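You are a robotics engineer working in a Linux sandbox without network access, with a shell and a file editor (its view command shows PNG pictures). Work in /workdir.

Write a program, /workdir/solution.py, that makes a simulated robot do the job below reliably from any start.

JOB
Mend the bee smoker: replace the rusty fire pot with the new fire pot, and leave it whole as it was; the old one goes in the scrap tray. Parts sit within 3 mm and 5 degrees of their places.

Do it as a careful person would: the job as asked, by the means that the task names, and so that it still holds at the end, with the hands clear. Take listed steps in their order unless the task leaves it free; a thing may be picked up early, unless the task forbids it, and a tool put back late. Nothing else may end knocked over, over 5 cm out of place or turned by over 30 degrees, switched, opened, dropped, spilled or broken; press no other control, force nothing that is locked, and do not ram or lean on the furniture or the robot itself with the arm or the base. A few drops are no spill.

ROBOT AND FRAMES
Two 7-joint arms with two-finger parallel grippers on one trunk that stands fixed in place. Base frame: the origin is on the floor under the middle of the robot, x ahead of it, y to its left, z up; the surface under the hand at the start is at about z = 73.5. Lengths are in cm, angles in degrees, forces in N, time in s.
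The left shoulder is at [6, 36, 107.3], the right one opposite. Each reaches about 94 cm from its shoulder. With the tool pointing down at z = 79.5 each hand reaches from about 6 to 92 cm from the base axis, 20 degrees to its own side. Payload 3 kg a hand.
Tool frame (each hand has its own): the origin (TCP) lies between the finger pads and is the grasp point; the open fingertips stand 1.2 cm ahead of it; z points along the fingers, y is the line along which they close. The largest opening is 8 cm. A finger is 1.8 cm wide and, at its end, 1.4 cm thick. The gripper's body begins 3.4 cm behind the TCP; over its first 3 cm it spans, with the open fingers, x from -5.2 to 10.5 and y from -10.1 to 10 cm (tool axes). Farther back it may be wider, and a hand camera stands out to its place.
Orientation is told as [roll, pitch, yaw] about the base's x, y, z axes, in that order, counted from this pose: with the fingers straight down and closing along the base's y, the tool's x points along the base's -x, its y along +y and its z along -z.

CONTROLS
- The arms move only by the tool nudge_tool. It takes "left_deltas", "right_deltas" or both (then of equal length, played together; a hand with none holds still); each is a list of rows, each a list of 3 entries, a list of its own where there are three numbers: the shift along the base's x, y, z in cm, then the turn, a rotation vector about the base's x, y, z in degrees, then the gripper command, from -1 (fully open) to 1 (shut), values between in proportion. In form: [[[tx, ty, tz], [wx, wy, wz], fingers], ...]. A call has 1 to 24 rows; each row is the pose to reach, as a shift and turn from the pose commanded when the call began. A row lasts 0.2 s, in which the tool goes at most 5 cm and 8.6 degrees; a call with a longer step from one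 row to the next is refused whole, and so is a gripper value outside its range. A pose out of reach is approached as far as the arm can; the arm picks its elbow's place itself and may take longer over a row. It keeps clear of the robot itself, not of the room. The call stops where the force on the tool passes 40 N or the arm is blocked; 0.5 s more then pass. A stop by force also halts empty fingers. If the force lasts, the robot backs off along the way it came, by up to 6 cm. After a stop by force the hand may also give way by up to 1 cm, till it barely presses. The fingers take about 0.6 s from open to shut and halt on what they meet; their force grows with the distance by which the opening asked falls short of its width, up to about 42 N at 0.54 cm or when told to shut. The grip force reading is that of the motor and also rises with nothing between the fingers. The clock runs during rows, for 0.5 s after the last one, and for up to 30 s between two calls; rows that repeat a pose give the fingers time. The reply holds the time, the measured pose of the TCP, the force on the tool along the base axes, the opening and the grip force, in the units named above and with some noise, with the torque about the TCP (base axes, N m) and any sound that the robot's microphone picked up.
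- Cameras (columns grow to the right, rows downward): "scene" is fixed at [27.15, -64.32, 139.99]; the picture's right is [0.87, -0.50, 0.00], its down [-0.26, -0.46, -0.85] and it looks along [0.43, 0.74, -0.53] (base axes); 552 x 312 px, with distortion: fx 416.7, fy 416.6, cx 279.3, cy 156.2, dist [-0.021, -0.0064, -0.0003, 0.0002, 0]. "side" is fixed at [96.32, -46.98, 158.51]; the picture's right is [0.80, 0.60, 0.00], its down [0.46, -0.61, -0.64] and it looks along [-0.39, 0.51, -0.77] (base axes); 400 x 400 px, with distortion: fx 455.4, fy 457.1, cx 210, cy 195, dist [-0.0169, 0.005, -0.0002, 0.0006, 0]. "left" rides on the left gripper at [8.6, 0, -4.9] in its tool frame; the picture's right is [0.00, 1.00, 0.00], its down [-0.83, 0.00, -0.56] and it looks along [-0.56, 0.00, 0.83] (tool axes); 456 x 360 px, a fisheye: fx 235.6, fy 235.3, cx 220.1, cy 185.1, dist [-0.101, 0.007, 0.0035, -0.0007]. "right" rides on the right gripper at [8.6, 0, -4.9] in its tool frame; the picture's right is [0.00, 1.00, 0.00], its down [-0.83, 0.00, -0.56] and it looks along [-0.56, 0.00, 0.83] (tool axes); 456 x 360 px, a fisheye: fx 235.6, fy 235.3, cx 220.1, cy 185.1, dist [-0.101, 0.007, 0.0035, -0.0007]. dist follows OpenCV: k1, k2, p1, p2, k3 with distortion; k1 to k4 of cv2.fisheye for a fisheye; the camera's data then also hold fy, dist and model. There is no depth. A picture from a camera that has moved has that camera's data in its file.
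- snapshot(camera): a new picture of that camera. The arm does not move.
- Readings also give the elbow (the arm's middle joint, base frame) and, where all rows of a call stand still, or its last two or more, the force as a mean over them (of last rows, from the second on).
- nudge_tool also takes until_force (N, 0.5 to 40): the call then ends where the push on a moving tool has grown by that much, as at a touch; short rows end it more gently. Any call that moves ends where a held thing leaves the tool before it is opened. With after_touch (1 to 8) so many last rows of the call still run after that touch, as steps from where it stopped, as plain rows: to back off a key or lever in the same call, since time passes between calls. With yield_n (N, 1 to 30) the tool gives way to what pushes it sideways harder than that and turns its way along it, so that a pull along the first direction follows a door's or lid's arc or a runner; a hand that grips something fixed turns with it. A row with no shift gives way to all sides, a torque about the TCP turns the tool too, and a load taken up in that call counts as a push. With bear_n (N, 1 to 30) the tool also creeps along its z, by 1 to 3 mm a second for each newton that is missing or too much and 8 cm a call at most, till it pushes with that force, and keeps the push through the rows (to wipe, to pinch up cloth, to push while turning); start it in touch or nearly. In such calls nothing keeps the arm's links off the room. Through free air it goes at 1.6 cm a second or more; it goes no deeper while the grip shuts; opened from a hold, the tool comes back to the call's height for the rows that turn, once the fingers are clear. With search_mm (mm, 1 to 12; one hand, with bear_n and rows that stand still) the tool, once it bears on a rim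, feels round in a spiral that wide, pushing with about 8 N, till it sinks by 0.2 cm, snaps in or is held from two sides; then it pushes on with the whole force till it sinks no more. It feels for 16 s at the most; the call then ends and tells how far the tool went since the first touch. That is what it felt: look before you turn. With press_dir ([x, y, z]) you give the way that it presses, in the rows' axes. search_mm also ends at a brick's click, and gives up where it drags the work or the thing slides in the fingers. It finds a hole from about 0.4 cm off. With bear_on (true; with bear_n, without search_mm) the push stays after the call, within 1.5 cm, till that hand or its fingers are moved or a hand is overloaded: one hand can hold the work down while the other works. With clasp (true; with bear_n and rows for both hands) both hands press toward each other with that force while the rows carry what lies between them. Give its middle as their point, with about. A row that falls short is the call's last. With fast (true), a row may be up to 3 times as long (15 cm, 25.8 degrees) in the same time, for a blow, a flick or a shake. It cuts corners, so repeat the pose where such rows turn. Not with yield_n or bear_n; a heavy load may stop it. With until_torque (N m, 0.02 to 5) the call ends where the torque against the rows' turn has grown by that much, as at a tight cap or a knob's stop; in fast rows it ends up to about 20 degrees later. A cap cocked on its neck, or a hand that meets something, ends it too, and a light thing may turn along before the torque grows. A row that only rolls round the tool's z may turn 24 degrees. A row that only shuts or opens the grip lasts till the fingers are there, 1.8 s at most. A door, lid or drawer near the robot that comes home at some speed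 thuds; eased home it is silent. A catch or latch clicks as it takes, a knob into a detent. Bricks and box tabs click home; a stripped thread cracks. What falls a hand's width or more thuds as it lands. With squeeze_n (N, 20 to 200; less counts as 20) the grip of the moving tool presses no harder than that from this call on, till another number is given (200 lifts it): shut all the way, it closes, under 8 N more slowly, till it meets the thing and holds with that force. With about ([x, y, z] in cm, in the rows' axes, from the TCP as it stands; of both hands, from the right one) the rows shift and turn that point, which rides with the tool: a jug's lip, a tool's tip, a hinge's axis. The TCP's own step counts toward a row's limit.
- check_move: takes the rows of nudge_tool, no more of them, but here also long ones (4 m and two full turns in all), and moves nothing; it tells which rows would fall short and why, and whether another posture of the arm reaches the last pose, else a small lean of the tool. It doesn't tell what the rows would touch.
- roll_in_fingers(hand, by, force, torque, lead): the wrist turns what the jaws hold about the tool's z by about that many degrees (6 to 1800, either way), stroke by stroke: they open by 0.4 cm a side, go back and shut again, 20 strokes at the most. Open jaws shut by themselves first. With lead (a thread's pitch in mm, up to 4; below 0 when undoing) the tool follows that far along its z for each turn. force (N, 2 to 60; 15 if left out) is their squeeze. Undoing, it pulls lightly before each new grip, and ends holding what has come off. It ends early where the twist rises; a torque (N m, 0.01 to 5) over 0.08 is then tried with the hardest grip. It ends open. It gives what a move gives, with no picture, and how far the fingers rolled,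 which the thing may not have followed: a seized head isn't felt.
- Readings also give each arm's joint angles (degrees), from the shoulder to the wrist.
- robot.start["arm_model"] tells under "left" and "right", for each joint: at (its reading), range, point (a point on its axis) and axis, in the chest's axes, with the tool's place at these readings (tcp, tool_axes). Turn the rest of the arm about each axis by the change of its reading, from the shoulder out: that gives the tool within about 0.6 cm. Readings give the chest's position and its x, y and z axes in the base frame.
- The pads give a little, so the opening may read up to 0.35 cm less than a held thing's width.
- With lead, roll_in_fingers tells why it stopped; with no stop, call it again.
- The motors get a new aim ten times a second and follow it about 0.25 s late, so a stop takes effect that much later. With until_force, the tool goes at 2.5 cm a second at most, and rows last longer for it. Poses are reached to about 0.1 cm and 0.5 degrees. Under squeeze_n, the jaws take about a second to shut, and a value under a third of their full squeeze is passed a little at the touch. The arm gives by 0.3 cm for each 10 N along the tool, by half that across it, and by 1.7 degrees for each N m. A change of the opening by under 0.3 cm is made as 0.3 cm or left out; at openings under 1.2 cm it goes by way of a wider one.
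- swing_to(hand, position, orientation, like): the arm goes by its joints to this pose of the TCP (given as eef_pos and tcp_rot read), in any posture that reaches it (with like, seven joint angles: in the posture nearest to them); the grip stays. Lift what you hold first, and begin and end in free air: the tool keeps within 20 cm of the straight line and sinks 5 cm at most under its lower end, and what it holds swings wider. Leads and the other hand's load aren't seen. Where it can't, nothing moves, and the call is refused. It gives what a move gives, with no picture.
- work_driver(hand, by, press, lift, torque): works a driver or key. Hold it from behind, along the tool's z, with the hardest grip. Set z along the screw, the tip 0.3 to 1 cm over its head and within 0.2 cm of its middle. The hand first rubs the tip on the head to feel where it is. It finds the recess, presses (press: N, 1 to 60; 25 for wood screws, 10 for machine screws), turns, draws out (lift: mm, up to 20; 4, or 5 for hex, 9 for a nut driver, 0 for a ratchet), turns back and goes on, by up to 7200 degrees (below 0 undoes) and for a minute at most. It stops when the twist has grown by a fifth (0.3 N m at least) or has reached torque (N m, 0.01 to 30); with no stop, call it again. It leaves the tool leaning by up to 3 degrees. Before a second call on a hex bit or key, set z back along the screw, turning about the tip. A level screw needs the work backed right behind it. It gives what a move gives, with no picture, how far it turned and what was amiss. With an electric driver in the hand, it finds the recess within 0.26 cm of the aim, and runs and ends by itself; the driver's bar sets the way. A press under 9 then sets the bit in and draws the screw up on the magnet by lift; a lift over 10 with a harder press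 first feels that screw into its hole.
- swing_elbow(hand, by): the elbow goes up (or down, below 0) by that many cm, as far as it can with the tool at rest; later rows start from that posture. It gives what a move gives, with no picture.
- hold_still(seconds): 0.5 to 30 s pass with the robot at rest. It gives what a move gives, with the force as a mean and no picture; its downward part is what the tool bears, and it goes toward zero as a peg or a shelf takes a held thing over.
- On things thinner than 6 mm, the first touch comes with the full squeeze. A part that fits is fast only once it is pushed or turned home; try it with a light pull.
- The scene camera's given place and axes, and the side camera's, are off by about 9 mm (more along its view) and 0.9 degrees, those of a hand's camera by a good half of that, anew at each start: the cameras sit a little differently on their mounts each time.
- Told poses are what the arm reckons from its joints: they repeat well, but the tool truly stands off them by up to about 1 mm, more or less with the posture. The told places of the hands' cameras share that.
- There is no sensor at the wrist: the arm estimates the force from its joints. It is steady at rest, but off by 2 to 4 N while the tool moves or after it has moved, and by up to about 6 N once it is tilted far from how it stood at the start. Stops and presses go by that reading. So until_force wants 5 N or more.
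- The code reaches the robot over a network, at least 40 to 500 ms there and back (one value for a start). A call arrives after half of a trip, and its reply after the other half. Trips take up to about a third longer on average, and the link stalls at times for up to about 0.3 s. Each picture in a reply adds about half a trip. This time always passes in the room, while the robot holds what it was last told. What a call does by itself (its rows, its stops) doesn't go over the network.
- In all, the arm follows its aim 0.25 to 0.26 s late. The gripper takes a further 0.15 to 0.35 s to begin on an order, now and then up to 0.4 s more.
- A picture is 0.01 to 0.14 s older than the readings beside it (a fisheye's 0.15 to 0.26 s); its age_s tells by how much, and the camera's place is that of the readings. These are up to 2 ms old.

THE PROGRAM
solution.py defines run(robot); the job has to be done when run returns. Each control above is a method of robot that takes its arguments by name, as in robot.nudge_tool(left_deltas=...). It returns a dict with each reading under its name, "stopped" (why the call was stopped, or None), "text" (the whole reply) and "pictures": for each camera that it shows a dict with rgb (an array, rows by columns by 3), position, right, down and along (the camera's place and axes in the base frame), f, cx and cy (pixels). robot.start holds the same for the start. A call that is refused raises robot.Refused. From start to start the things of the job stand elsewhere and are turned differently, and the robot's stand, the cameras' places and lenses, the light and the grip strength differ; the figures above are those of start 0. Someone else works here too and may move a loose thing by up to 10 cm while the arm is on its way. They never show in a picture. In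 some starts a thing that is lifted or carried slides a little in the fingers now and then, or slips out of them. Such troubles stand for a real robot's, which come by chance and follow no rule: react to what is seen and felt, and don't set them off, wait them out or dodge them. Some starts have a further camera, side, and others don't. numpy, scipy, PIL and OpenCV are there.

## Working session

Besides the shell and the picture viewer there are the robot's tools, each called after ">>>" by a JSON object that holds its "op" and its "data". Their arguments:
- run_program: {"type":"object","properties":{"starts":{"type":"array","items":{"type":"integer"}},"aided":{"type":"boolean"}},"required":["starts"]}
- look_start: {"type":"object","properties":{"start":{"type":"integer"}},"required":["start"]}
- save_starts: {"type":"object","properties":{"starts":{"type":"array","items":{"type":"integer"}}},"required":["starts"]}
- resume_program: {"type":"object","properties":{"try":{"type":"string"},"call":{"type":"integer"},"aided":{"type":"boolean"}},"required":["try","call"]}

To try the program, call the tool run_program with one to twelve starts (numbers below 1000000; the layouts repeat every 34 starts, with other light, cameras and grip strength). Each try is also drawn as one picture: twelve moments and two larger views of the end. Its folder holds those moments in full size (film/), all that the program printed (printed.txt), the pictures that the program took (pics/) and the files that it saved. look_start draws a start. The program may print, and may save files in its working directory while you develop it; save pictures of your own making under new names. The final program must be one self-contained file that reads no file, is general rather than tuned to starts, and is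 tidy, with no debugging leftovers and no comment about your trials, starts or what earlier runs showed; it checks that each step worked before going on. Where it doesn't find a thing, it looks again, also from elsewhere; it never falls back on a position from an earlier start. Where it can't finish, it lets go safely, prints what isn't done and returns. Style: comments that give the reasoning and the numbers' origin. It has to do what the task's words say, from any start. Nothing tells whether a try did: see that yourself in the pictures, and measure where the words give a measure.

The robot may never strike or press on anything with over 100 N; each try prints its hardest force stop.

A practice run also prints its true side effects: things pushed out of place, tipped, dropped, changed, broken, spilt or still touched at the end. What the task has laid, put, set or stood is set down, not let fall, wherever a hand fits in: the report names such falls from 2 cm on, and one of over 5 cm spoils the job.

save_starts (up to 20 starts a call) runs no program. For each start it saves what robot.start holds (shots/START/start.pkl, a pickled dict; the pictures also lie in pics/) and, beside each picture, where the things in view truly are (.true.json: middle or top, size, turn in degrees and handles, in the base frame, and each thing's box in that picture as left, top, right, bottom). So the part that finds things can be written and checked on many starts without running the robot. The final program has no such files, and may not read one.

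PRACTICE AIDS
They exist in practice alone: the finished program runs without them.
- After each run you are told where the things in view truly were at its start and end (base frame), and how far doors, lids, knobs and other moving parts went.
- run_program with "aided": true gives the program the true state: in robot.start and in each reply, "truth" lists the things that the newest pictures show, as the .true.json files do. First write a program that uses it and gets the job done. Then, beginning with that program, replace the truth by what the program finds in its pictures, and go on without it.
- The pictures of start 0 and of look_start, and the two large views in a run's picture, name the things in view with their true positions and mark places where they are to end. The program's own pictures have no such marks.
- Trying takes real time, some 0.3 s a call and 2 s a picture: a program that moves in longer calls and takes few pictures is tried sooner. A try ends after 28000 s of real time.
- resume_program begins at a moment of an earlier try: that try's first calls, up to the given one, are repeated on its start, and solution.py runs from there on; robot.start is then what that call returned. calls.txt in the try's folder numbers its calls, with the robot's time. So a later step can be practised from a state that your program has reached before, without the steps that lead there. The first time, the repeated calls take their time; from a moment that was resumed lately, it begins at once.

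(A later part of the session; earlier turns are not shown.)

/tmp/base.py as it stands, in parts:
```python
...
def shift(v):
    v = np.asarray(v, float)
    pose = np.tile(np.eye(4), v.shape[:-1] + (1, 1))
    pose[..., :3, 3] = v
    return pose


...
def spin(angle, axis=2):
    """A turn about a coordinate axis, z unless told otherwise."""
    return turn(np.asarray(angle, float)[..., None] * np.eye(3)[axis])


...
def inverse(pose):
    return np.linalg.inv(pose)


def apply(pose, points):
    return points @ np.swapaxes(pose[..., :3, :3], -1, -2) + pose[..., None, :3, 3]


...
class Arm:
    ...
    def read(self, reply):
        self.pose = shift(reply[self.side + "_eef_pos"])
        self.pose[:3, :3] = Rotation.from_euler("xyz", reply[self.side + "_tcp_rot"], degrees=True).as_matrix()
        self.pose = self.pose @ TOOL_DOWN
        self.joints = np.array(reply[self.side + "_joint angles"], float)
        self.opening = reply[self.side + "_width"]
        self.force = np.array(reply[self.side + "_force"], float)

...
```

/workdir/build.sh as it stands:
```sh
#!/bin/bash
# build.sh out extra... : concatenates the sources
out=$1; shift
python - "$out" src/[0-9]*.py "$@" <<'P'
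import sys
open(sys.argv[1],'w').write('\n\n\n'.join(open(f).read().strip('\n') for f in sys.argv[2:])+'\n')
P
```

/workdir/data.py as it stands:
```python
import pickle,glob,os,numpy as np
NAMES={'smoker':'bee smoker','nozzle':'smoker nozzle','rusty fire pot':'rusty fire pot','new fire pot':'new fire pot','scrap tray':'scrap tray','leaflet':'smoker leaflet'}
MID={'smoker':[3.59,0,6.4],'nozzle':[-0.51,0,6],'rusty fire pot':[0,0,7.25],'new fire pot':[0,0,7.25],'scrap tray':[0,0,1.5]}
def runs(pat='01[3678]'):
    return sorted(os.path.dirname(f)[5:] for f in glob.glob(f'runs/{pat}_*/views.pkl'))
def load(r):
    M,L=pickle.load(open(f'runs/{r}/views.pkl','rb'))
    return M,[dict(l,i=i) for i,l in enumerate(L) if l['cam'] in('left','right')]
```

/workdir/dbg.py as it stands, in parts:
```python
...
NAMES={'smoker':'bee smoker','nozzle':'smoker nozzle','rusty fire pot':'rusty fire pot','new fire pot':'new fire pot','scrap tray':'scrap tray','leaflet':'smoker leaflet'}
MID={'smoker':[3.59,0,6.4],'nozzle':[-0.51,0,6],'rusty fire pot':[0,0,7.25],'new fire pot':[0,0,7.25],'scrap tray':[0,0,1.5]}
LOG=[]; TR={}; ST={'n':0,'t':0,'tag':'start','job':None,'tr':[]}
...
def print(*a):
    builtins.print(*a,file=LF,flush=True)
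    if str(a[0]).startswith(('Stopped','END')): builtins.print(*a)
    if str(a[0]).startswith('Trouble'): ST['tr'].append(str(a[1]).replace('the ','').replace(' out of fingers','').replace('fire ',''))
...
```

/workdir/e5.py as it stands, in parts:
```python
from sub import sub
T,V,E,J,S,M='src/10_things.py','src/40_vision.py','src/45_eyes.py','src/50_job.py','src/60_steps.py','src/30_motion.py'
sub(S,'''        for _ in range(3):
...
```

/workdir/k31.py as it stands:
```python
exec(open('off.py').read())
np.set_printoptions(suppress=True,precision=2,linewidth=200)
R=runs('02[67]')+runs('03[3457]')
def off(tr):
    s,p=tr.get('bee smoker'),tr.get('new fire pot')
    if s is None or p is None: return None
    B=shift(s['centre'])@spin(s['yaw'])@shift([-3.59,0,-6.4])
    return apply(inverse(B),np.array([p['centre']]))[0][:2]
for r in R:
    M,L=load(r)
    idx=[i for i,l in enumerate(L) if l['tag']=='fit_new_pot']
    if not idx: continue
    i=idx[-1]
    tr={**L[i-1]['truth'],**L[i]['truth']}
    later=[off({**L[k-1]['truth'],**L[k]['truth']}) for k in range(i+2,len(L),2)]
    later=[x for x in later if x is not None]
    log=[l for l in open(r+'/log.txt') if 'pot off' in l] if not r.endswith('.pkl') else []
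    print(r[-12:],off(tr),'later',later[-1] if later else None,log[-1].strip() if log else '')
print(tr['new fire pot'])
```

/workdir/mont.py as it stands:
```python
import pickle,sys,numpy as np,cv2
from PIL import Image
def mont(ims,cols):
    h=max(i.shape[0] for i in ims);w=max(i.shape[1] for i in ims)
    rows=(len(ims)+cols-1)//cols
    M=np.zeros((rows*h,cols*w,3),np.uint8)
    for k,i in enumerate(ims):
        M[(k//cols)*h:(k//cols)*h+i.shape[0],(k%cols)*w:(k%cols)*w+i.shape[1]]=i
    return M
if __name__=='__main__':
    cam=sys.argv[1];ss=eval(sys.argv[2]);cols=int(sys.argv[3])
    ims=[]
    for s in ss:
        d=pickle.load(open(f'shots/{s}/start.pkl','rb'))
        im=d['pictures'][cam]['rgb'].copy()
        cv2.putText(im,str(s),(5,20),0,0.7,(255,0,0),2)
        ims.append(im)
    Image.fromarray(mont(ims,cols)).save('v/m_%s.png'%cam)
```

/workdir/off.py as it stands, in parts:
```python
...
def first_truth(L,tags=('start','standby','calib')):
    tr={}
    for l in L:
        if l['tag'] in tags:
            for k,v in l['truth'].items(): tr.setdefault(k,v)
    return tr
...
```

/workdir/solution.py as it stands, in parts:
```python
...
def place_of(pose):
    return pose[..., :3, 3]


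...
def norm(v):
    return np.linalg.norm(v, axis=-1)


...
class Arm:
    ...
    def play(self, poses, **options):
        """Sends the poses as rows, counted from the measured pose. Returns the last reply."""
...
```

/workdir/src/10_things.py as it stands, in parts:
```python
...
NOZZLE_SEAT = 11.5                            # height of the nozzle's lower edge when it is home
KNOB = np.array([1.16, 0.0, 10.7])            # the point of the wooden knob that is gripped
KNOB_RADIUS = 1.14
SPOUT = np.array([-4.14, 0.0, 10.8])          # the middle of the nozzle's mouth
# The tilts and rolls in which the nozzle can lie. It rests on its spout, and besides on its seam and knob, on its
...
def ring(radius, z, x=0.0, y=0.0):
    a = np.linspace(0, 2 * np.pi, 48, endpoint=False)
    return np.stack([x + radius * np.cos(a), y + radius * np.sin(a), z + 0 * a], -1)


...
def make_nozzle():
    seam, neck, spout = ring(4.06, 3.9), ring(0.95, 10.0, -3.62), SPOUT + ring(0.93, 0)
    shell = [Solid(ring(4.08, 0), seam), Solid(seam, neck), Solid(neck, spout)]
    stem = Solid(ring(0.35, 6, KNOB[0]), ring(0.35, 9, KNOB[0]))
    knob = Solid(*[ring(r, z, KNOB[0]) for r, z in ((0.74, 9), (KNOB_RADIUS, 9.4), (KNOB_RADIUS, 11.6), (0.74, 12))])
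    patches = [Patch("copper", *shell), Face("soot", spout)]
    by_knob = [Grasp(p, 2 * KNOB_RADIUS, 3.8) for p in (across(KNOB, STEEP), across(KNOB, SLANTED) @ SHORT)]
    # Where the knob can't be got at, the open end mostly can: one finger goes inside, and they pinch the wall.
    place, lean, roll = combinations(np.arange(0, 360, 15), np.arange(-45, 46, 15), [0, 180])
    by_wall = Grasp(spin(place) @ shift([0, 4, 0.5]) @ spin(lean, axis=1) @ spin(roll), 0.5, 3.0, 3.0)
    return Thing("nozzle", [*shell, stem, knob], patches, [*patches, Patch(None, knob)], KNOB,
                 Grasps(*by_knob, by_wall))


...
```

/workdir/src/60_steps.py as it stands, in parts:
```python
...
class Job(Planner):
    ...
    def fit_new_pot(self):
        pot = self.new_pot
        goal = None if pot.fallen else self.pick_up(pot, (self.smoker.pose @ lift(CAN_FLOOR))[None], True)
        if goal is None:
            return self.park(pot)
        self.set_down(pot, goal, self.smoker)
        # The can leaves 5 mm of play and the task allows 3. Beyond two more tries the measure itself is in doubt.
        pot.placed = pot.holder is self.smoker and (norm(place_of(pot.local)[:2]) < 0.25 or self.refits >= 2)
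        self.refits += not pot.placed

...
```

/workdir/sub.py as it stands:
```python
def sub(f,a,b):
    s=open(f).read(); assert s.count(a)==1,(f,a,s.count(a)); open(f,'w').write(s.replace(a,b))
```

```bash
cd /workdir; export OMP_NUM_THREADS=1 OPENBLAS_NUM_THREADS=1; sed -i "s#open(r+'/log.txt')#open('runs/'+r+'/log.txt')#" k31.py; python k31.py
```

```text
026_start102 [-0.03 -0.04] later [0.07 0.03] pot off [-0.02 -0.04] True
026_start103 [ 0.11 -0.03] later [ 0.11 -0.03] pot off [ 0.06 -0.04] True
026_start105 [-0.02  0.04] later [-0.02  0.04] pot off [-0.05  0.01] True
026_start106 [-0.01 -0.11] later [ 0.07 -0.16] pot off [ 0.   -0.11] True
026_start107 [0.04 0.03] later [0.04 0.03] pot off [ 0.03 -0.01] True
026_start109 [ 0.01 -0.05] later [ 0.01 -0.05] pot off [ 0.04 -0.03] True
026_start113 [0.03 0.01] later [ 0.17 -0.07] pot off [ 0.11 -0.  ] True
026_start127 [0.09 0.05] later [0.09 0.11] pot off [-0.04  0.03] True
026_start128 [-0.04 -0.06] later [-0.04 -0.06] pot off [-0.02 -0.05] True
026_start129 [-0.02 -0.04] later [ 0.07 -0.04] pot off [ 0.02 -0.04] True
026_start17 [-0.03 -0.04] later [-0.03 -0.04] pot off [-0.05  0.1 ] True
026_start24 [ 0.1  -0.24] later [ 0.09 -0.21] pot off [ 0.11 -0.16] True
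027_start104 [0.02 0.13] later [0.11 0.1 ] pot off [-0.05  0.09] True
027_start108 [-0.01  0.09] later [-0.01  0.09] pot off [-0.01  0.02] True
027_start111 [ 0.04 -0.03] later [-0.05 -0.07] pot off [-0.   -0.08] True
027_start112 [0.01 0.  ] later [0.04 0.09] pot off [-0.08  0.03] True
027_start114 [ 0.07 -0.03] later [-0.04  0.06] pot off [0.01 0.02] True
027_start115 [ 0.11 -0.03] later [ 0.24 -0.02] pot off [ 0.09 -0.01] True
027_start116 [ 0.01 -0.01] later [ 0.01 -0.01] pot off [ 0.01 -0.04] True
027_start117 [-0.01 -0.14] later [ 0.09 -0.14] pot off [-0.02 -0.08] True
027_start118 [ 0.13 -0.07] later [ 0.13 -0.07] pot off [ 0.14 -0.  ] True
027_start119 [0.01 0.04] later [0.1  0.08] pot off [0.05 0.07] True
027_start120 [-0.03 -0.04] later [0.06 0.01] pot off [-0.02 -0.05] True
033_start102 [0.15 0.08] later [0.15 0.02] pot off [0.13 0.08] True
033_start105 [-0.02  0.04] later [-0.02  0.04] pot off [-0.04  0.09] True
033_start107 [0.04 0.03] later [0.01 0.12] pot off [0.   0.11] True
033_start117 [-0.11 -0.04] later [-0.11 -0.14] pot off [-0.07 -0.08] True
033_start119 [-0.03 -0.04] later [ 0.01 -0.13] pot off [-0.02 -0.08] True
033_start121 [-0.01  0.  ] later [0.09 0.  ] pot off [ 0.01 -0.  ] True
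033_start122 [-0.02 -0.09] later [ 0.1  -0.01] pot off [ 0.04 -0.03] True
033_start123 [0.09 0.06] later [ 0.04 -0.02] pot off [-0.01  0.07] True
034_start102 [ 0.08 -0.13] later [ 0.08 -0.13] pot off [ 0.05 -0.11] True
034_start105 [22.9  -7.46] later [23.   -7.49] 
034_start107 [0.04 0.09] later [0.04 0.03] pot off [-0.03  0.07] True
034_start119 [0.01 0.04] later [-0.03  0.13] pot off [-0.01  0.12] True
034_start121 [0.09 0.1 ] later [0.09 0.1 ] pot off [0.05 0.11] True
035_start103 [ 0.11 -0.03] later [ 0.11 -0.03] pot off [0.05 0.  ] True
035_start104 [-0.18 -0.12] later [-0.08 -0.15] pot off [-0.12 -0.06] True
035_start105 [-0.02  0.04] later [ 0.04 -0.09] pot off [-0.04  0.05] True
035_start106 [-0.02 -0.04] later [ 0.12 -0.01] pot off [0.04 0.  ] True
035_start108 [-0.02 -0.01] later [-0.01  0.15] pot off [0.06 0.04] True
035_start109 [0.14 0.03] later [0.14 0.03] pot off [0.13 0.13] True
035_start111 [0.14 0.07] later [0.04 0.03] pot off [0.12 0.03] True
035_start117 [-0.01 -0.14] later [-0.01 -0.04] pot off [ 0.08 -0.04] True
037_start102 [0.04 0.17] later [0.04 0.17] pot off [-0.05  0.08] True
037_start105 [-0.05 -0.06] later [ 0.04 -0.09] pot off [-0.07 -0.06] True
037_start116 [ 0.1  -0.02] later [ 0.1  -0.02] pot off [ 0.16 -0.07] True
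037_start118 [0.05 0.  ] later [0.05 0.  ] pot off [0.06 0.02] True
037_start119 [-0.07 -0.14] later [-0.03 -0.  ] pot off [-0.13 -0.06] True
037_start120 [-0.03 -0.04] later [-0.08  0.06] pot off [-0.    0.07] True
037_start127 [0.17 0.11] later [0.31 0.09] pot off [0.1 0.1] True
037_start129 [ 0.04 -0.02] later [ 0.04 -0.08] pot off [0.06 0.03] True
{'name': 'new fire pot', 'centre': [59.3, 8.4, 81.2], 'size': [5.9, 5.9, 14.5], 'yaw': -96.0, 'tilt': 0, 'foot_top_z': [73.9, 88.4]}
```

```bash
cd /workdir; export OMP_NUM_THREADS=1 OPENBLAS_NUM_THREADS=1; cat > k32.py <<'P'
exec(open('off.py').read())
for r in sys.argv[1:]:
    M,L=load(r); print(r)
    idx=[i for i,l in enumerate(L) if l['tag']=='fit_new_pot']
    last=None
    for k in range(idx[-1]-4,len(L),2):
        tr={**L[k-1]['truth'],**L[k]['truth']}
        row=[(tr[n]['centre'],tr[n]['yaw'],tr[n]['tilt']) if n in tr else None for n in('bee smoker','new fire pot','smoker nozzle')]
        print('  ',k,L[k]['n'],L[k]['tag'],row)
    print(''.join(l for l in open('runs/'+r+'/log.txt').readlines()[-9:]))
P
python k32.py 037_start127 027_start115 026_start113 035_start106 033_start122 026_start24
```

```text
037_start127
   63 153 fit_new_pot [([80.6, -15.3, 79.9], -126.0, 0), ([56.3, -33.8, 80.7], -157.0, 0), ([74.5, 18.2, 79.5], -16.0, 0)]
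   65 161 fit_new_pot [([80.6, -15.3, 79.9], -126.0, 0), ([83.0, -12.5, 95.1], -154.0, 0), ([74.5, 18.2, 79.5], -16.0, 0)]
   67 168 fit_new_pot [([80.6, -15.3, 79.9], -126.0, 0), ([82.7, -12.6, 81.2], -154.0, 0), ([74.5, 18.2, 79.5], -16.0, 0)]
   69 172 put_nozzle_on [([80.6, -15.3, 79.9], -126.0, 0), ([82.7, -12.6, 81.2], -154.0, 0), ([74.5, 18.2, 79.5], -16.0, 0)]
   71 183 put_nozzle_on [([80.6, -15.3, 79.9], -126.0, 0), ([82.7, -12.6, 81.2], -154.0, 0), ([83.0, -12.1, 96.2], -127.0, 0)]
   73 187 put_nozzle_on [([80.6, -15.3, 79.9], -126.0, 0), ([82.7, -12.6, 81.2], -154.0, 0), ([83.0, -12.1, 92.8], -127.0, 0)]
   75 195 put_nozzle_on [([80.8, -15.1, 79.9], -126.0, 0), ([82.8, -12.5, 81.2], -154.0, 0), ([83.2, -11.9, 91.0], -125.0, 0)]
   77 199 put_nozzle_on [([80.8, -15.1, 79.9], -126.0, 0), ([82.8, -12.5, 81.2], -154.0, 0), ([83.2, -11.9, 91.0], -125.0, 0)]
put_nozzle_on  [call 168 t 465 view 68]
   pick nozzle right (40, 2.28)
   lower 0.3
      push 22 z 96.11 [1.2, 0.8, -1.9] True
      call 191 t 530.0 stopped in row 17 (right hand): the force on the tool changed by as much as was asked; the ['heard: snap']
      push 36 z 95.75 [1.7, -1.0, 0.8] True
   nozzle off [0.05 0.11 0.03] [-0.48 -0.63  0.58] True
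Done: the rusty fire pot is in the scrap tray, the new one is in the can, and the nozzle is back on.
END nozzle [0.1  0.06 0.  ] yaw 1.0 tilt 0 cpu 131 ['test drop', 'nozzle slipped']

027_start115
   27 73 fit_new_pot [([75.5, -15.4, 79.9], -162.0, 0), ([58.6, -24.2, 80.7], -57.0, 0), ([78.6, -36.0, 79.5], -180.0, 0)]
   29 81 fit_new_pot [([75.5, -15.4, 79.9], -162.0, 0), ([79.0, -14.2, 95.0], -57.0, 0), ([78.6, -36.0, 79.5], -180.0, 0)]
   31 90 fit_new_pot [([75.5, -15.4, 79.9], -162.0, 0), ([78.8, -14.3, 81.2], -57.0, 0), ([78.6, -36.0, 79.5], -180.0, 0)]
   33 94 put_nozzle_on [([75.5, -15.4, 79.9], -162.0, 0), ([78.8, -14.3, 81.2], -57.0, 0), ([72.6, -38.4, 79.5], 178.0, 0)]
   35 99 regroup [([75.5, -15.4, 79.9], -162.0, 0), ([78.8, -14.3, 81.2], -57.0, 0), ([72.6, -38.4, 79.5], 178.0, 0)]
   37 102 put_nozzle_on [([75.5, -15.4, 79.9], -162.0, 0), ([78.8, -14.3, 81.2], -57.0, 0), ([72.6, -38.4, 79.5], 178.0, 0)]
   39 111 put_nozzle_on [([75.5, -15.4, 79.9], -162.0, 0), ([78.8, -14.3, 81.2], -57.0, 0), ([79.4, -14.1, 96.2], -162.0, 0)]
   41 115 put_nozzle_on [([75.5, -15.4, 79.9], -162.0, 0), ([78.8, -14.3, 81.2], -57.0, 0), ([79.4, -14.1, 92.8], -162.0, 0)]
   43 121 put_nozzle_on [([75.7, -15.2, 79.9], -163.0, 0), ([78.9, -14.2, 81.2], -58.0, 0), ([79.5, -14.0, 91.0], -162.0, 0)]
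   45 125 put_nozzle_on [([75.7, -15.2, 79.9], -163.0, 0), ([78.9, -14.2, 81.2], -58.0, 0), ([79.5, -14.0, 91.0], -162.0, 0)]
regroup  [call 94 t 218 view 34]
put_nozzle_on  [call 99 t 228 view 36]
   pick nozzle right 0
      push 22 z 95.78 [0.5, 2.0, -0.8] True
      call 117 t 269.7  ['heard: snap']
      push 36 z 95.64 [-7.1, 0.9, 33.0] False
   nozzle off [0.02 0.1  0.01] [-0.22  0.03 -0.11] True
Done: the rusty fire pot is in the scrap tray, the new one is in the can, and the nozzle is back on.
END nozzle [ 0.12 -0.04  0.  ] yaw 1.0 tilt 0 cpu 61 ['nozzle has been moved']

026_start113
   27 67 fit_new_pot [([70.9, -2.1, 79.9], -38.0, 0), ([55.4, -9.1, 80.7], 126.0, 0), ([59.5, 18.2, 79.5], -29.0, 0)]
   29 76 fit_new_pot [([70.9, -2.1, 79.9], -38.0, 0), ([68.0, 0.1, 95.2], 133.0, 0), ([59.5, 18.2, 79.5], -29.0, 0)]
   31 83 fit_new_pot [([70.9, -2.1, 79.9], -38.0, 0), ([68.1, 0.1, 81.2], 133.0, 0), ([59.5, 18.2, 79.5], -29.0, 0)]
   33 87 put_nozzle_on [([70.9, -2.1, 79.9], -38.0, 0), ([68.1, 0.1, 81.2], 133.0, 0), ([59.5, 18.2, 79.5], -29.0, 0)]
   35 95 put_nozzle_on [([70.9, -2.1, 79.9], -38.0, 0), ([68.1, 0.1, 81.2], 133.0, 0), ([67.7, 0.5, 96.2], -38.0, 0)]
   37 99 put_nozzle_on [([70.9, -2.1, 79.9], -38.0, 0), ([68.1, 0.1, 81.2], 133.0, 0), ([67.7, 0.4, 92.8], -38.0, 0)]
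   39 106 put_nozzle_on [([70.8, -2.0, 79.9], -39.0, 0), ([68.1, 0.1, 81.2], 133.0, 0), ([67.7, 0.5, 91.0], -38.0, 1)]
   41 110 put_nozzle_on [([70.8, -2.0, 79.9], -39.0, 0), ([68.1, 0.1, 81.2], 133.0, 0), ([67.7, 0.5, 91.0], -38.0, 1)]
   pot off [ 0.11 -0.  ] True
put_nozzle_on  [call 83 t 176 view 32]
   pick nozzle left 0
      call 102 t 215.2 stopped in row 20 (left hand): the force on the tool changed by as much as was asked; the  ['heard: snap']
      push 22 z 95.66 [-1.1, -2.9, 2.2] True
   nozzle off [0.1  0.06 0.08] [0.56 0.4  0.7 ] True
      locate scrap tray 0.55 share 0.65 col 0.14 n 55 [81.9 26.1 75. ] 0
Done: the rusty fire pot is in the scrap tray, the new one is in the can, and the nozzle is back on.
END nozzle [ 0.12 -0.01  0.  ] yaw 1.0 tilt 1 cpu 45 []

035_start106
   57 147 fit_new_pot [([74.9, -0.4, 79.9], -147.0, 0), ([51.0, -3.2, 80.8], 0.0, 0), ([75.4, 18.4, 79.5], -135.0, 0)]
   59 155 fit_new_pot [([74.9, -0.4, 79.9], -147.0, 0), ([77.9, 1.6, 95.1], -27.0, 0), ([75.4, 18.4, 79.5], -135.0, 0)]
   61 163 fit_new_pot [([74.9, -0.4, 79.9], -147.0, 0), ([77.9, 1.6, 81.2], -27.0, 0), ([75.4, 18.4, 79.5], -135.0, 0)]
   63 167 put_nozzle_on [([74.9, -0.4, 79.9], -147.0, 0), ([77.9, 1.6, 81.2], -27.0, 0), ([75.4, 18.4, 79.5], -135.0, 0)]
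   65 175 put_nozzle_on [([74.9, -0.4, 79.9], -147.0, 0), ([77.9, 1.6, 81.2], -27.0, 0), ([78.4, 2.0, 96.2], -147.0, 0)]
   67 181 put_nozzle_on [([74.9, -0.4, 79.9], -147.0, 0), ([77.9, 1.6, 81.2], -27.0, 0), ([78.4, 1.9, 92.8], -146.0, 0)]
   69 187 put_nozzle_on [([75.1, -0.3, 79.9], -147.0, 0), ([78.0, 1.6, 81.2], -28.0, 0), ([78.4, 1.9, 91.0], -146.0, 0)]
   71 191 put_nozzle_on [([75.1, -0.3, 79.9], -147.0, 0), ([78.0, 1.6, 81.2], -28.0, 0), ([78.4, 1.9, 91.0], -146.0, 0)]
   pot off [0.04 0.  ] True
put_nozzle_on  [call 163 t 368 view 62]
   pick nozzle left (12, 2.28)
      call 183 t 414.9 stopped in row 22 (left hand): the force on the tool changed by as much as was asked; the  ['heard: snap']
      push 22 z 95.72 [2.9, -1.6, 2.3] True
   nozzle off [0.12 0.   0.04] [-0.06 -0.12  0.54] True
      OFF look view 71 smoker  [-0.14  0.28  0.01] yaw 0.1 tilt 0 believed 0.0
Done: the rusty fire pot is in the scrap tray, the new one is in the can, and the nozzle is back on.
END nozzle [ 0.13 -0.05  0.  ] yaw 1.0 tilt 0 cpu 83 ['test drop', 'test drop']

033_start122
   49 127 fit_new_pot [([67.4, 7.3, 79.9], -77.0, 0), ([52.7, -1.5, 80.7], -41.0, 0), ([54.3, -21.4, 79.5], 120.0, 0)]
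   51 135 fit_new_pot [([67.4, 7.3, 79.9], -77.0, 0), ([66.6, 10.9, 95.1], -35.0, 0), ([54.3, -21.4, 79.5], 120.0, 0)]
   53 142 fit_new_pot [([67.4, 7.3, 79.9], -77.0, 0), ([66.5, 10.8, 81.2], -35.0, 0), ([54.3, -21.4, 79.5], 120.0, 0)]
   55 146 put_nozzle_on [([67.4, 7.3, 79.9], -77.0, 0), ([66.5, 10.8, 81.2], -35.0, 0), ([54.3, -21.4, 79.5], 120.0, 0)]
   57 157 put_nozzle_on [([67.4, 7.3, 79.9], -77.0, 0), ([66.5, 10.8, 81.2], -35.0, 0), ([66.4, 11.2, 96.1], -77.0, 0)]
   59 162 put_nozzle_on [([67.4, 7.3, 79.9], -77.0, 0), ([66.5, 10.8, 81.2], -35.0, 0), ([66.4, 11.4, 92.7], -77.0, 0)]
   61 167 put_nozzle_on [([67.4, 7.4, 79.9], -77.0, 0), ([66.6, 10.8, 81.2], -36.0, 0), ([66.5, 11.3, 91.0], -77.0, 0)]
   63 171 put_nozzle_on [([67.4, 7.4, 79.9], -77.0, 0), ([66.6, 10.8, 81.2], -36.0, 0), ([66.5, 11.3, 91.0], -77.0, 0)]
   pick new fire pot left (0, 5.84)
   pot off [ 0.04 -0.03] True
put_nozzle_on  [call 142 t 355 view 54]
   pick nozzle left (0, 2.28)
      call 163 t 413.0 stopped in row 18 (left hand): the force on the tool changed by as much as was asked; the  ['heard: snap']
      push 22 z 95.69 [0.7, -0.2, -5.0] True
   nozzle off [0.1  0.1  0.01] [0.02 0.19 0.09] True
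Done: the rusty fire pot is in the scrap tray, the new one is in the can, and the nozzle is back on.
END nozzle [0.1 0.  0. ] yaw 0.0 tilt 0 cpu 83 ['test drop', 'nozzle slipped']

026_start24
   35 93 fit_new_pot [([51.3, -7.7, 79.9], -94.0, 0), ([61.6, -4.2, 80.8], 30.0, 0), ([51.2, -29.4, 79.5], -104.0, 0)]
   37 103 fit_new_pot [([51.3, -7.7, 79.9], -94.0, 0), ([51.5, -3.9, 95.1], 22.0, 0), ([51.2, -29.4, 79.5], -104.0, 0)]
   39 110 fit_new_pot [([51.3, -7.7, 79.9], -94.0, 0), ([51.3, -4.2, 81.2], 22.0, 0), ([51.2, -29.4, 79.5], -104.0, 0)]
   41 114 put_nozzle_on [([51.3, -7.7, 79.9], -94.0, 0), ([51.3, -4.2, 81.2], 22.0, 0), ([51.2, -29.4, 79.5], -104.0, 0)]
   43 124 put_nozzle_on [([51.3, -7.7, 79.9], -94.0, 0), ([51.3, -4.2, 81.2], 22.0, 0), ([51.6, -3.6, 96.2], -94.0, 0)]
   45 127 put_nozzle_on [([51.3, -7.7, 79.9], -94.0, 0), ([51.3, -4.2, 81.2], 22.0, 0), ([51.6, -3.7, 92.8], -94.0, 0)]
   47 135 put_nozzle_on [([51.1, -7.6, 79.9], -95.0, 0), ([51.2, -4.1, 81.2], 20.0, 0), ([51.4, -3.6, 91.0], -95.0, 0)]
   49 139 put_nozzle_on [([51.1, -7.6, 79.9], -95.0, 0), ([51.2, -4.1, 81.2], 20.0, 0), ([51.4, -3.6, 91.0], -95.0, 0)]
   pot off [ 0.11 -0.16] True
put_nozzle_on  [call 110 t 268 view 40]
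   pick nozzle right 0
      push 22 z 96.01 [0.8, 2.0, 0.7] True
      call 130 t 318.0 stopped in row 13 (right hand): the force on the tool changed by as much as was asked; the ['heard: snap']
      push 36 z 95.59 [1.3, 0.8, 1.6] True
   nozzle off [0.08 0.02 0.01] [-0.08 -0.2   0.31] True
Done: the rusty fire pot is in the scrap tray, the new one is in the can, and the nozzle is back on.
END nozzle [ 0.09 -0.05  0.  ] yaw 0.0 tilt 0 cpu 59 ['new pot slipped']
```

```bash
cd /workdir; export OMP_NUM_THREADS=1 OPENBLAS_NUM_THREADS=1; cat > k33.py <<'P'
exec(open('off.py').read())
R=runs('02[67]')+runs('03[13457]')
rows=[];start=[]
def fr(s): return shift(s['centre'])@spin(s['yaw'])@shift([-3.59,0,-6.4])
def rel(s,p): return apply(inverse(fr(s)),np.array([p['centre']]))[0]
for r in R:
    try: M,L=load(r)
    except Exception as e: continue
    t0=first_truth(L,('start','survey'))
    if 'smoker nozzle' in t0 and 'bee smoker' in t0: start.append(rel(t0['bee smoker'],t0['smoker nozzle']))
    ks=[k for k in range(2,len(L)-2) if L[k]['tag']=='put_nozzle_on' and L[k]['cam']=='right' and L[k]['state']['nozzle'][1] in('left','right') and not L[k+2]['state']['nozzle'][1] in('left','right') and L[k+2]['tag']=='put_nozzle_on']
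    if not ks: continue
    k=ks[-1]
    a={**L[k-1]['truth'],**L[k]['truth']}; b={**L[k+1]['truth'],**L[k+2]['truth']}
    if not all(n in t for t in(a,b) for n in('bee smoker','smoker nozzle','new fire pot')): continue
    n0=rel(a['bee smoker'],a['smoker nozzle']); n1=rel(b['bee smoker'],b['smoker nozzle'])
    if n0[2]>20: continue
    ds=rel(a['bee smoker'],b['bee smoker'])-[3.59,0,6.4]
    dp=rel(b['bee smoker'],b['new fire pot'])-rel(a['bee smoker'],a['new fire pot'])
    side=L[k]['state']['nozzle'][1]; T=L[k]['arms'][side]['pose']; Tl=inverse(fr(a['bee smoker']))@T
    log=open('runs/'+r+'/log.txt').read().split('put_nozzle_on')[-1]
    import re
    m=re.search(r'nozzle off \[([^\]]*)\]',log); mo=[float(x) for x in m.group(1).split()] if m else [np.nan]*3
    push=re.findall(r'push (\d+)',log)
    rows.append([*n0[:2],*n1[:2],*ds[:2],*dp[:2],*mo[:2]])
    print(r[-12:],side[0],'hover',n0[:2],'tilt',a['smoker nozzle']['tilt'],'end',n1[:2],'smoker moved',ds[:2],'pot rel',dp[:2],'toolz',Tl[:3,2],'tooly',Tl[:2,1],push[-1] if push else '')
rows=np.array(rows); print(np.nanmean(rows,0)); print(np.nanstd(rows,0)); print('start',np.mean(start,0),np.std(start,0), t0['smoker nozzle'])
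print(np.corrcoef(rows[:,[0,1,4,5,6,7]].T))
P
python k33.py
```

```text
026_start102 r hover [-0.45  0.11] tilt 0 end [-0.43 -0.02] smoker moved [-0.1  -0.01] pot rel [0.1  0.07] toolz [-0.01 -0.   -1.  ] tooly [-0.01 -1.  ] 22
026_start103 r hover [-0.43 -0.06] tilt 0 end [-0.39  0.03] smoker moved [-0.03 -0.1 ] pot rel [0. 0.] toolz [-0.   -0.01 -1.  ] tooly [-0.01 -1.  ] 22
026_start105 r hover [-0.46 -0.02] tilt 0 end [-0.46 -0.02] smoker moved [-0.09  0.03] pot rel [-0.  0.] toolz [ 0. -0. -1.] tooly [ 0. -1.] 36
026_start106 r hover [-0.54 -0.01] tilt 0 end [-0.41  0.02] smoker moved [-0.08  0.05] pot rel [ 0.08 -0.05] toolz [-0.21  0.06 -0.98] tooly [-0.27 -0.96] 22
026_start107 r hover [-0.5   0.04] tilt 0 end [-0.37 -0.02] smoker moved [-0.13  0.06] pot rel [ 0. -0.] toolz [-0.  0. -1.] tooly [-0.27 -0.96] 36
026_start109 r hover [-0.54  0.08] tilt 0 end [-0.35 -0.04] smoker moved [-0.05  0.09] pot rel [ 0. -0.] toolz [-0.01  0.   -1.  ] tooly [ 0. -1.] 22
026_start113 l hover [-0.47 -0.  ] tilt 0 end [-0.39 -0.01] smoker moved [-0.14  0.02] pot rel [ 0.14 -0.08] toolz [ 0.  0. -1.] tooly [-0.01  1.  ] 22
026_start127 r hover [-0.33  0.12] tilt 0 end [-0.35  0.05] smoker moved [-0.14  0.02] pot rel [0.   0.06] toolz [-0.37  0.21 -0.9 ] tooly [-0.49 -0.87] 36
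026_start128 r hover [-0.44 -0.01] tilt 0 end [-0.44 -0.01] smoker moved [-0.11 -0.09] pot rel [-0. -0.] toolz [-0. -0. -1.] tooly [ 0.01 -1.  ] 22
026_start129 l hover [-0.54  0.06] tilt 0 end [-0.38  0.02] smoker moved [-0.08  0.05] pot rel [0.08 0.01] toolz [-0.02 -0.   -1.  ] tooly [-0.01  1.  ] 22
026_start17 l hover [-0.53 -0.16] tilt 0 end [-0.39  0.02] smoker moved [-0.22  0.01] pot rel [-0.  0.] toolz [ 0.    0.01 -1.  ] tooly [-0.87  0.5 ] 36
026_start24 r hover [-0.42  0.02] tilt 0 end [-0.42 -0.05] smoker moved [-0.09 -0.21] pot rel [-0.    0.04] toolz [ 0.  0. -1.] tooly [-0.01 -1.  ] 36
027_start104 l hover [-0.52  0.11] tilt 0 end [-0.43  0.08] smoker moved [-0.09  0.03] pot rel [ 0.09 -0.03] toolz [ 0.21 -0.01 -0.98] tooly [0. 1.] 22
027_start108 r hover [-0.41  0.01] tilt 0 end [-0.41  0.01] smoker moved [-0.02 -0.4 ] pot rel [0. 0.] toolz [ 0.    0.01 -1.  ] tooly [ 0.01 -1.  ] 36
027_start111 l hover [-0.44  0.1 ] tilt 0 end [-0.4  0. ] smoker moved [-0.  0.] pot rel [-0.09 -0.04] toolz [ 0.01 -0.01 -1.  ] tooly [-0.01  1.  ] 22
027_start112 l hover [-0.44 -0.03] tilt 0 end [-0.31  0.03] smoker moved [-0.18  0.08] pot rel [0.04 0.09] toolz [ 0.21  0.   -0.98] tooly [-0.01  1.  ] 36
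027_start114 r hover [-0.34  0.02] tilt 1 end [-0.43 -0.09] smoker moved [-0.1  -0.01] pot rel [-0.11  0.09] toolz [-0.01  0.01 -1.  ] tooly [-0.5  -0.87] 36
027_start115 r hover [-0.52 -0.03] tilt 0 end [-0.39 -0.04] smoker moved [-0.25 -0.13] pot rel [0.13 0.01] toolz [-0.01  0.   -1.  ] tooly [ 0. -1.] 36
027_start116 l hover [-0.71 -0.06] tilt 0 end [-0.44  0.02] smoker moved [-0.17  0.1 ] pot rel [0. 0.] toolz [ 0.    0.01 -1.  ] tooly [0. 1.] 36
027_start117 l hover [-0.51  0.07] tilt 0 end [-0.41 -0.03] smoker moved [-0.2  0.1] pot rel [ 0.1 -0. ] toolz [-0. -0. -1.] tooly [-0.01  1.  ] 36
027_start118 r hover [-0.44 -0.07] tilt 0 end [-0.44 -0.07] smoker moved [-0.   -0.14] pot rel [ 0. -0.] toolz [-0.01  0.   -1.  ] tooly [ 0. -1.] 36
027_start119 l hover [-0.57  0.09] tilt 0 end [-0.34  0.08] smoker moved [-0.27 -0.13] pot rel [0.09 0.04] toolz [ 0. -0. -1.] tooly [-0.01  1.  ] 36
027_start120 l hover [-0.57 -0.07] tilt 0 end [-0.39  0.02] smoker moved [-0.09 -0.04] pot rel [0.09 0.04] toolz [ 0.   -0.01 -1.  ] tooly [-0.01  1.  ] 22
031_start102 r hover [-0.44  0.01] tilt 0 end [-0.44 -0.06] smoker moved [-0.09 -0.11] pot rel [-0.01  0.04] toolz [-0. -0. -1.] tooly [-0.01 -1.  ] 22
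031_start105 r hover [-0.33  0.11] tilt 0 end [-0.5  -0.04] smoker moved [-0.09  0.04] pot rel [ 0. -0.] toolz [ 0.  0. -1.] tooly [-0.01 -1.  ] 36
031_start107 r hover [-0.5   0.04] tilt 0 end [-0.4   0.07] smoker moved [-0.13  0.06] pot rel [0.09 0.04] toolz [-0. -0. -1.] tooly [ 0.01 -1.  ] 36
031_start110 l hover [-0.52 -0.03] tilt 0 end [-0.43 -0.06] smoker moved [-0.16  0.16] pot rel [ 0.1  -0.03] toolz [ 0.1   0.18 -0.98] tooly [-0.87  0.5 ] 22
031_start112 l hover [-0.55  0.24] tilt 0 end [-0.31  0.03] smoker moved [-0.18  0.08] pot rel [-0.04 -0.09] toolz [-0.  0. -1.] tooly [-0.  1.] 36
031_start115 r hover [-0.39  0.1 ] tilt 0 end [-0.43  0.01] smoker moved [-0.03 -0.09] pot rel [-0.09  0.03] toolz [ 0.   -0.01 -1.  ] tooly [-0.01 -1.  ] 22
031_start117 r hover [-0.51 -0.03] tilt 0 end [-0.41 -0.03] smoker moved [-0.1  0.1] pot rel [-0.  0.] toolz [-0.  0. -1.] tooly [-0.87 -0.5 ] 36
031_start128 r hover [-0.54  0.  ] tilt 0 end [-0.44 -0.01] smoker moved [0. 0.] pot rel [0. 0.] toolz [-0.  0. -1.] tooly [ 0.01 -1.  ] 22
033_start102 r hover [-0.44  0.01] tilt 0 end [-0.44 -0.06] smoker moved [-0.09 -0.11] pot rel [-0.   -0.06] toolz [-0.01  0.   -1.  ] tooly [-0. -1.] 22
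033_start105 r hover [-0.46 -0.02] tilt 0 end [-0.46 -0.02] smoker moved [-0.  0.] pot rel [0. 0.] toolz [-0.01 -0.01 -1.  ] tooly [ 0. -1.] 36
033_start107 r hover [-0.42 -0.15] tilt 0 end [-0.46 -0.05] smoker moved [-0.  0.] pot rel [-0.04  0.09] toolz [-0.01  0.01 -1.  ] tooly [ 0.02 -1.  ] 36
033_start117 l hover [-0.61  0.07] tilt 0 end [-0.41 -0.03] smoker moved [-0.1  0.1] pot rel [-0.  -0.1] toolz [-0.  0. -1.] tooly [0. 1.] 36
033_start119 l hover [-0.52  0.07] tilt 0 end [-0.43  0.11] smoker moved [-0.22  0.01] pot rel [ 0.04 -0.09] toolz [-0.   -0.01 -1.  ] tooly [0.87 0.5 ] 36
033_start121 r hover [-0.51  0.2 ] tilt 0 end [-0.41  0.  ] smoker moved [-0.1  0.1] pot rel [0.1 0. ] toolz [-0.01  0.   -1.  ] tooly [-0.02 -1.  ] 22
033_start122 l hover [-0.63 -0.05] tilt 0 end [-0.41  0.  ] smoker moved [-0.1   0.02] pot rel [0.12 0.07] toolz [ 0.  0. -1.] tooly [-0.87  0.49] 22
033_start123 r hover [-0.41  0.02] tilt 0 end [-0.46 -0.06] smoker moved [0.05 0.08] pot rel [-0.05 -0.08] toolz [-0.01  0.   -1.  ] tooly [-0.01 -1.  ] 36
034_start102 r hover [-0.33 -0.08] tilt 0 end [-0.44  0.01] smoker moved [-0.  0.] pot rel [0. 0.] toolz [-0.  0. -1.] tooly [ 0. -1.] 22
034_start107 r hover [-0.4   0.14] tilt 0 end [-0.37 -0.02] smoker moved [-0.13  0.06] pot rel [-0.   -0.06] toolz [-0.01  0.01 -1.  ] tooly [-0.01 -1.  ] 36
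034_start119 l hover [-0.48 -0.09] tilt 1 end [-0.43  0.04] smoker moved [-0.18 -0.09] pot rel [-0.04  0.09] toolz [ 0.01  0.   -1.  ] tooly [-0.71  0.7 ] 36
034_start121 l hover [-0.51  0.1 ] tilt 0 end [-0.41  0.  ] smoker moved [0. 0.] pot rel [0. 0.] toolz [-0. -0. -1.] tooly [-0.02  1.  ] 22
035_start103 r hover [-0.49  0.06] tilt 0 end [-0.39  0.03] smoker moved [-0.13 -0.06] pot rel [ 0. -0.] toolz [-0.   -0.01 -1.  ] tooly [ 0. -1.] 22
035_start104 r hover [-0.52  0.11] tilt 0 end [-0.46 -0.02] smoker moved [-0.13 -0.06] pot rel [ 0.09 -0.03] toolz [ 0.21  0.36 -0.91] tooly [ 0.86 -0.5 ] 22
035_start105 r hover [-0.52  0.11] tilt 1 end [-0.46 -0.02] smoker moved [-0.06  0.13] pot rel [ 0.06 -0.13] toolz [-0.11 -0.19 -0.98] tooly [ 0.87 -0.49] 36
035_start106 l hover [-0.6  -0.02] tilt 0 end [-0.38 -0.05] smoker moved [-0.22  0.03] pot rel [0.14 0.03] toolz [ 0.09  0.18 -0.98] tooly [-0.87  0.49] 22
035_start108 l hover [-0.52 -0.09] tilt 0 end [-0.41  0.08] smoker moved [-0.1   0.01] pot rel [0.01 0.16] toolz [-0.    0.01 -1.  ] tooly [-0.01  1.  ] 36
035_start109 r hover [-0.53  0.  ] tilt 0 end [-0.44  0.05] smoker moved [0. 0.] pot rel [0. 0.] toolz [-0.21 -0.   -0.98] tooly [ 0.01 -1.  ] 22
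035_start111 r hover [-0.46 -0.05] tilt 0 end [-0.37 -0.02] smoker moved [0. 0.] pot rel [-0.09 -0.04] toolz [ 0.  0. -1.] tooly [-0. -1.] 22
035_start117 l hover [-0.51 -0.03] tilt 0 end [-0.41  0.07] smoker moved [-0.3   0.01] pot rel [0.  0.1] toolz [ 0. -0. -1.] tooly [0.01 1.  ] 36
037_start102 r hover [-0.45  0.11] tilt 0 end [-0.44  0.01] smoker moved [0. 0.] pot rel [0. 0.] toolz [-0.01 -0.   -1.  ] tooly [ 0. -1.] 22
037_start105 r hover [-0.55  0.02] tilt 0 end [-0.46 -0.02] smoker moved [-0.09  0.03] pot rel [ 0.09 -0.03] toolz [-0.01 -0.   -1.  ] tooly [ 0.87 -0.5 ] 36
037_start116 r hover [-0.43  0.03] tilt 0 end [-0.48 -0.06] smoker moved [-0.18  0.09] pot rel [0. 0.] toolz [ 0.  0. -1.] tooly [ 0. -1.] 36
037_start118 l hover [-0.51  0.  ] tilt 0 end [-0.44  0.07] smoker moved [-0.21 -0.07] pot rel [0. 0.] toolz [ 0. -0. -1.] tooly [0.01 1.  ] 36
037_start119 l hover [-0.48 -0.01] tilt 0 end [-0.39  0.03] smoker moved [-0.22 -0.01] pot rel [0.04 0.14] toolz [-0.01  0.01 -1.  ] tooly [-0.87 -0.5 ] 36
037_start120 l hover [-0.57 -0.07] tilt 0 end [-0.48 -0.02] smoker moved [-0.05 -0.13] pot rel [-0.04  0.09] toolz [-0. -0. -1.] tooly [-0.87  0.5 ] 22
037_start127 r hover [-0.41  0.06] tilt 0 end [-0.41  0.06] smoker moved [-0.28  0.04] pot rel [ 0.14 -0.02] toolz [ 0.    0.65 -0.76] tooly [-1.  0.] 36
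037_start129 r hover [-0.46 -0.06] tilt 0 end [-0.49  0.  ] smoker moved [-0.11 -0.17] pot rel [ 0.   -0.06] toolz [-0.01  0.01 -1.  ] tooly [ 0.01 -1.  ] 22
[-0.49  0.02 -0.42  0.   -0.11 -0.01  0.02  0.    0.06  0.02]
[0.07 0.08 0.04 0.04 0.08 0.09 0.06 0.06 0.05 0.05]
start [-0.45  0.   17.5 ] [0.04 0.04 0.  ] {'name': 'smoker nozzle', 'centre': [59.2, 8.4, 91.0], 'size': [9.2, 8.0, 12.0], 'yaw': -58.0, 'tilt': 0, 'foot_top_z': [85.0, 97.0]}
[[ 1.    0.1   0.26 -0.23 -0.39  0.07]
 [ 0.1   1.   -0.03  0.24  0.1  -0.38]
 [ 0.26 -0.03  1.   -0.12 -0.45 -0.15]
 [-0.23  0.24 -0.12  1.    0.19 -0.21]
 [-0.39  0.1  -0.45  0.19  1.   -0.07]
 [ 0.07 -0.38 -0.15 -0.21 -0.07  1.  ]]
```

```bash
cd /workdir; for s in 131 135 133; do echo == $s; tail -18 runs/038_start$s/calls.txt | tr '\n' ';'; echo; done; ls runs/038_start131/pics | tail -8; grep -h "END\|nozzle off\|push\|snap" runs/03[1345]_*/log.txt runs/02[67]_*/log.txt runs/037_*/log.txt | grep -c "heard: snap"; grep -h "^END" runs/03[13457]_*/log.txt runs/02[67]_*/log.txt | awk '{print}' | cut -c1-60 | sort | uniq -c | sort -rn | awk '$0 !~ /tilt 0/'
```

```text
== 131
101 221.3 s nudge_tool;102 228.3 s nudge_tool;103 230.9 s nudge_tool;104 231.0 s snapshot;105 231.1 s snapshot;106 234.8 s nudge_tool;107 234.9 s snapshot;108 235.1 s snapshot;109 240.2 s nudge_tool;110 243.7 s nudge_tool;111 245.7 s nudge_tool;112 247.5 s nudge_tool;113 247.6 s snapshot;114 247.8 s snapshot;115 253.6 s nudge_tool;116 258.1 s nudge_tool;117 258.2 s snapshot;118 258.4 s snapshot;
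== 135
110 277.7 s nudge_tool;111 278.1 s snapshot;112 278.6 s snapshot;113 281.5 s nudge_tool;114 284.4 s nudge_tool;115 284.7 s snapshot;116 285.2 s snapshot;117 288.2 s nudge_tool;118 292.8 s nudge_tool;119 297.2 s nudge_tool;120 301.0 s nudge_tool;121 303.0 s nudge_tool;122 303.4 s snapshot;123 303.9 s snapshot;124 311.6 s nudge_tool;125 315.3 s nudge_tool;126 315.6 s snapshot;127 316.1 s snapshot;
== 133
129 369.6 s snapshot;130 372.3 s nudge_tool;131 375.1 s nudge_tool;132 375.4 s snapshot;133 375.9 s snapshot;134 378.5 s nudge_tool;135 380.2 s nudge_tool;136 384.7 s nudge_tool;137 389.0 s nudge_tool;138 390.6 s nudge_tool;139 393.6 s nudge_tool;140 395.6 s nudge_tool;141 395.9 s snapshot;142 396.4 s snapshot;143 402.5 s nudge_tool;144 407.1 s nudge_tool;145 407.4 s snapshot;146 407.8 s snapshot;
138_left.json
138_left.png
139_right.json
139_right.png
143_left.json
143_left.png
144_right.json
144_right.png
59
      1 END nozzle [0.2  0.03 0.1 ] yaw 0.0 tilt 1 cpu 95 ['test dro
      1 END nozzle [0.2  0.03 0.  ] yaw 1.0 tilt 1 cpu 58 ['nozzle h
      1 END nozzle [0.17 0.08 0.1 ] yaw 1.0 tilt 1 cpu 92 ['nozzle i
      1 END nozzle [0.13 0.02 0.1 ] yaw 0.0 tilt 1 cpu 44 []
      1 END nozzle [0.12 0.02 0.  ] yaw 0.0 tilt 1 cpu 73 ['new pot 
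      1 END nozzle [0.12 0.02 0.  ] yaw 0.0 tilt 1 cpu 59 []
      1 END nozzle [0.1  0.07 0.  ] yaw 0.0 tilt 1 cpu 87 ['test dro
      1 END nozzle [0.08 0.11 0.  ] yaw 0.0 tilt 1 cpu 195 ['nozzle 
      1 END nozzle [ 14.91  -8.11 -14.5 ] yaw 152.0 tilt 112 cpu 320
      1 END nozzle [ 0.12 -0.01  0.  ] yaw 1.0 tilt 1 cpu 45 []
      1 END nozzle [ 0.1  -0.03  0.  ] yaw 1.0 tilt 1 cpu 55 []
```

```bash
cd /workdir; python - <<'P'
exec(open('sub.py').read())
sub('src/10_things.py','KNOB = np.array([1.16, 0.0, 10.7])            #','KNOB = np.array([1.2, 0.0, 10.7])             #')
sub('src/10_things.py','SPOUT = np.array([-4.14, 0.0, 10.8])          #','SPOUT = np.array([-4.1, 0.0, 10.8])           #')
sub('src/10_things.py','ring(0.95, 10.0, -3.62)','ring(0.95, 10.0, -3.57)')
sub('src/60_steps.py','''        # The can leaves 5 mm of play and the task allows 3. Beyond two more tries the measure itself is in doubt.
        pot.placed = pot.holder is self.smoker and (norm(place_of(pot.local)[:2]) < 0.25 or self.refits >= 2)''',
'''        # The can leaves 5 mm of play. The task allows 3, of which the measure's error and the jolt of the nozzle's
        # snap may take a good one. Beyond two more tries the measure itself is in doubt.
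        pot.placed = pot.holder is self.smoker and (norm(place_of(pot.local)[:2]) < 0.17 or self.refits >= 2)''')
sub('dbg.py',"'nozzle':[-0.51,0,6]","'nozzle':[-0.44,0,6]")
P
./build.sh solution.py dbg.py; grep -n "MID=" data.py
```

```text
3:MID={'smoker':[3.59,0,6.4],'nozzle':[-0.51,0,6],'rusty fire pot':[0,0,7.25],'new fire pot':[0,0,7.25],'scrap tray':[0,0,1.5]}
```

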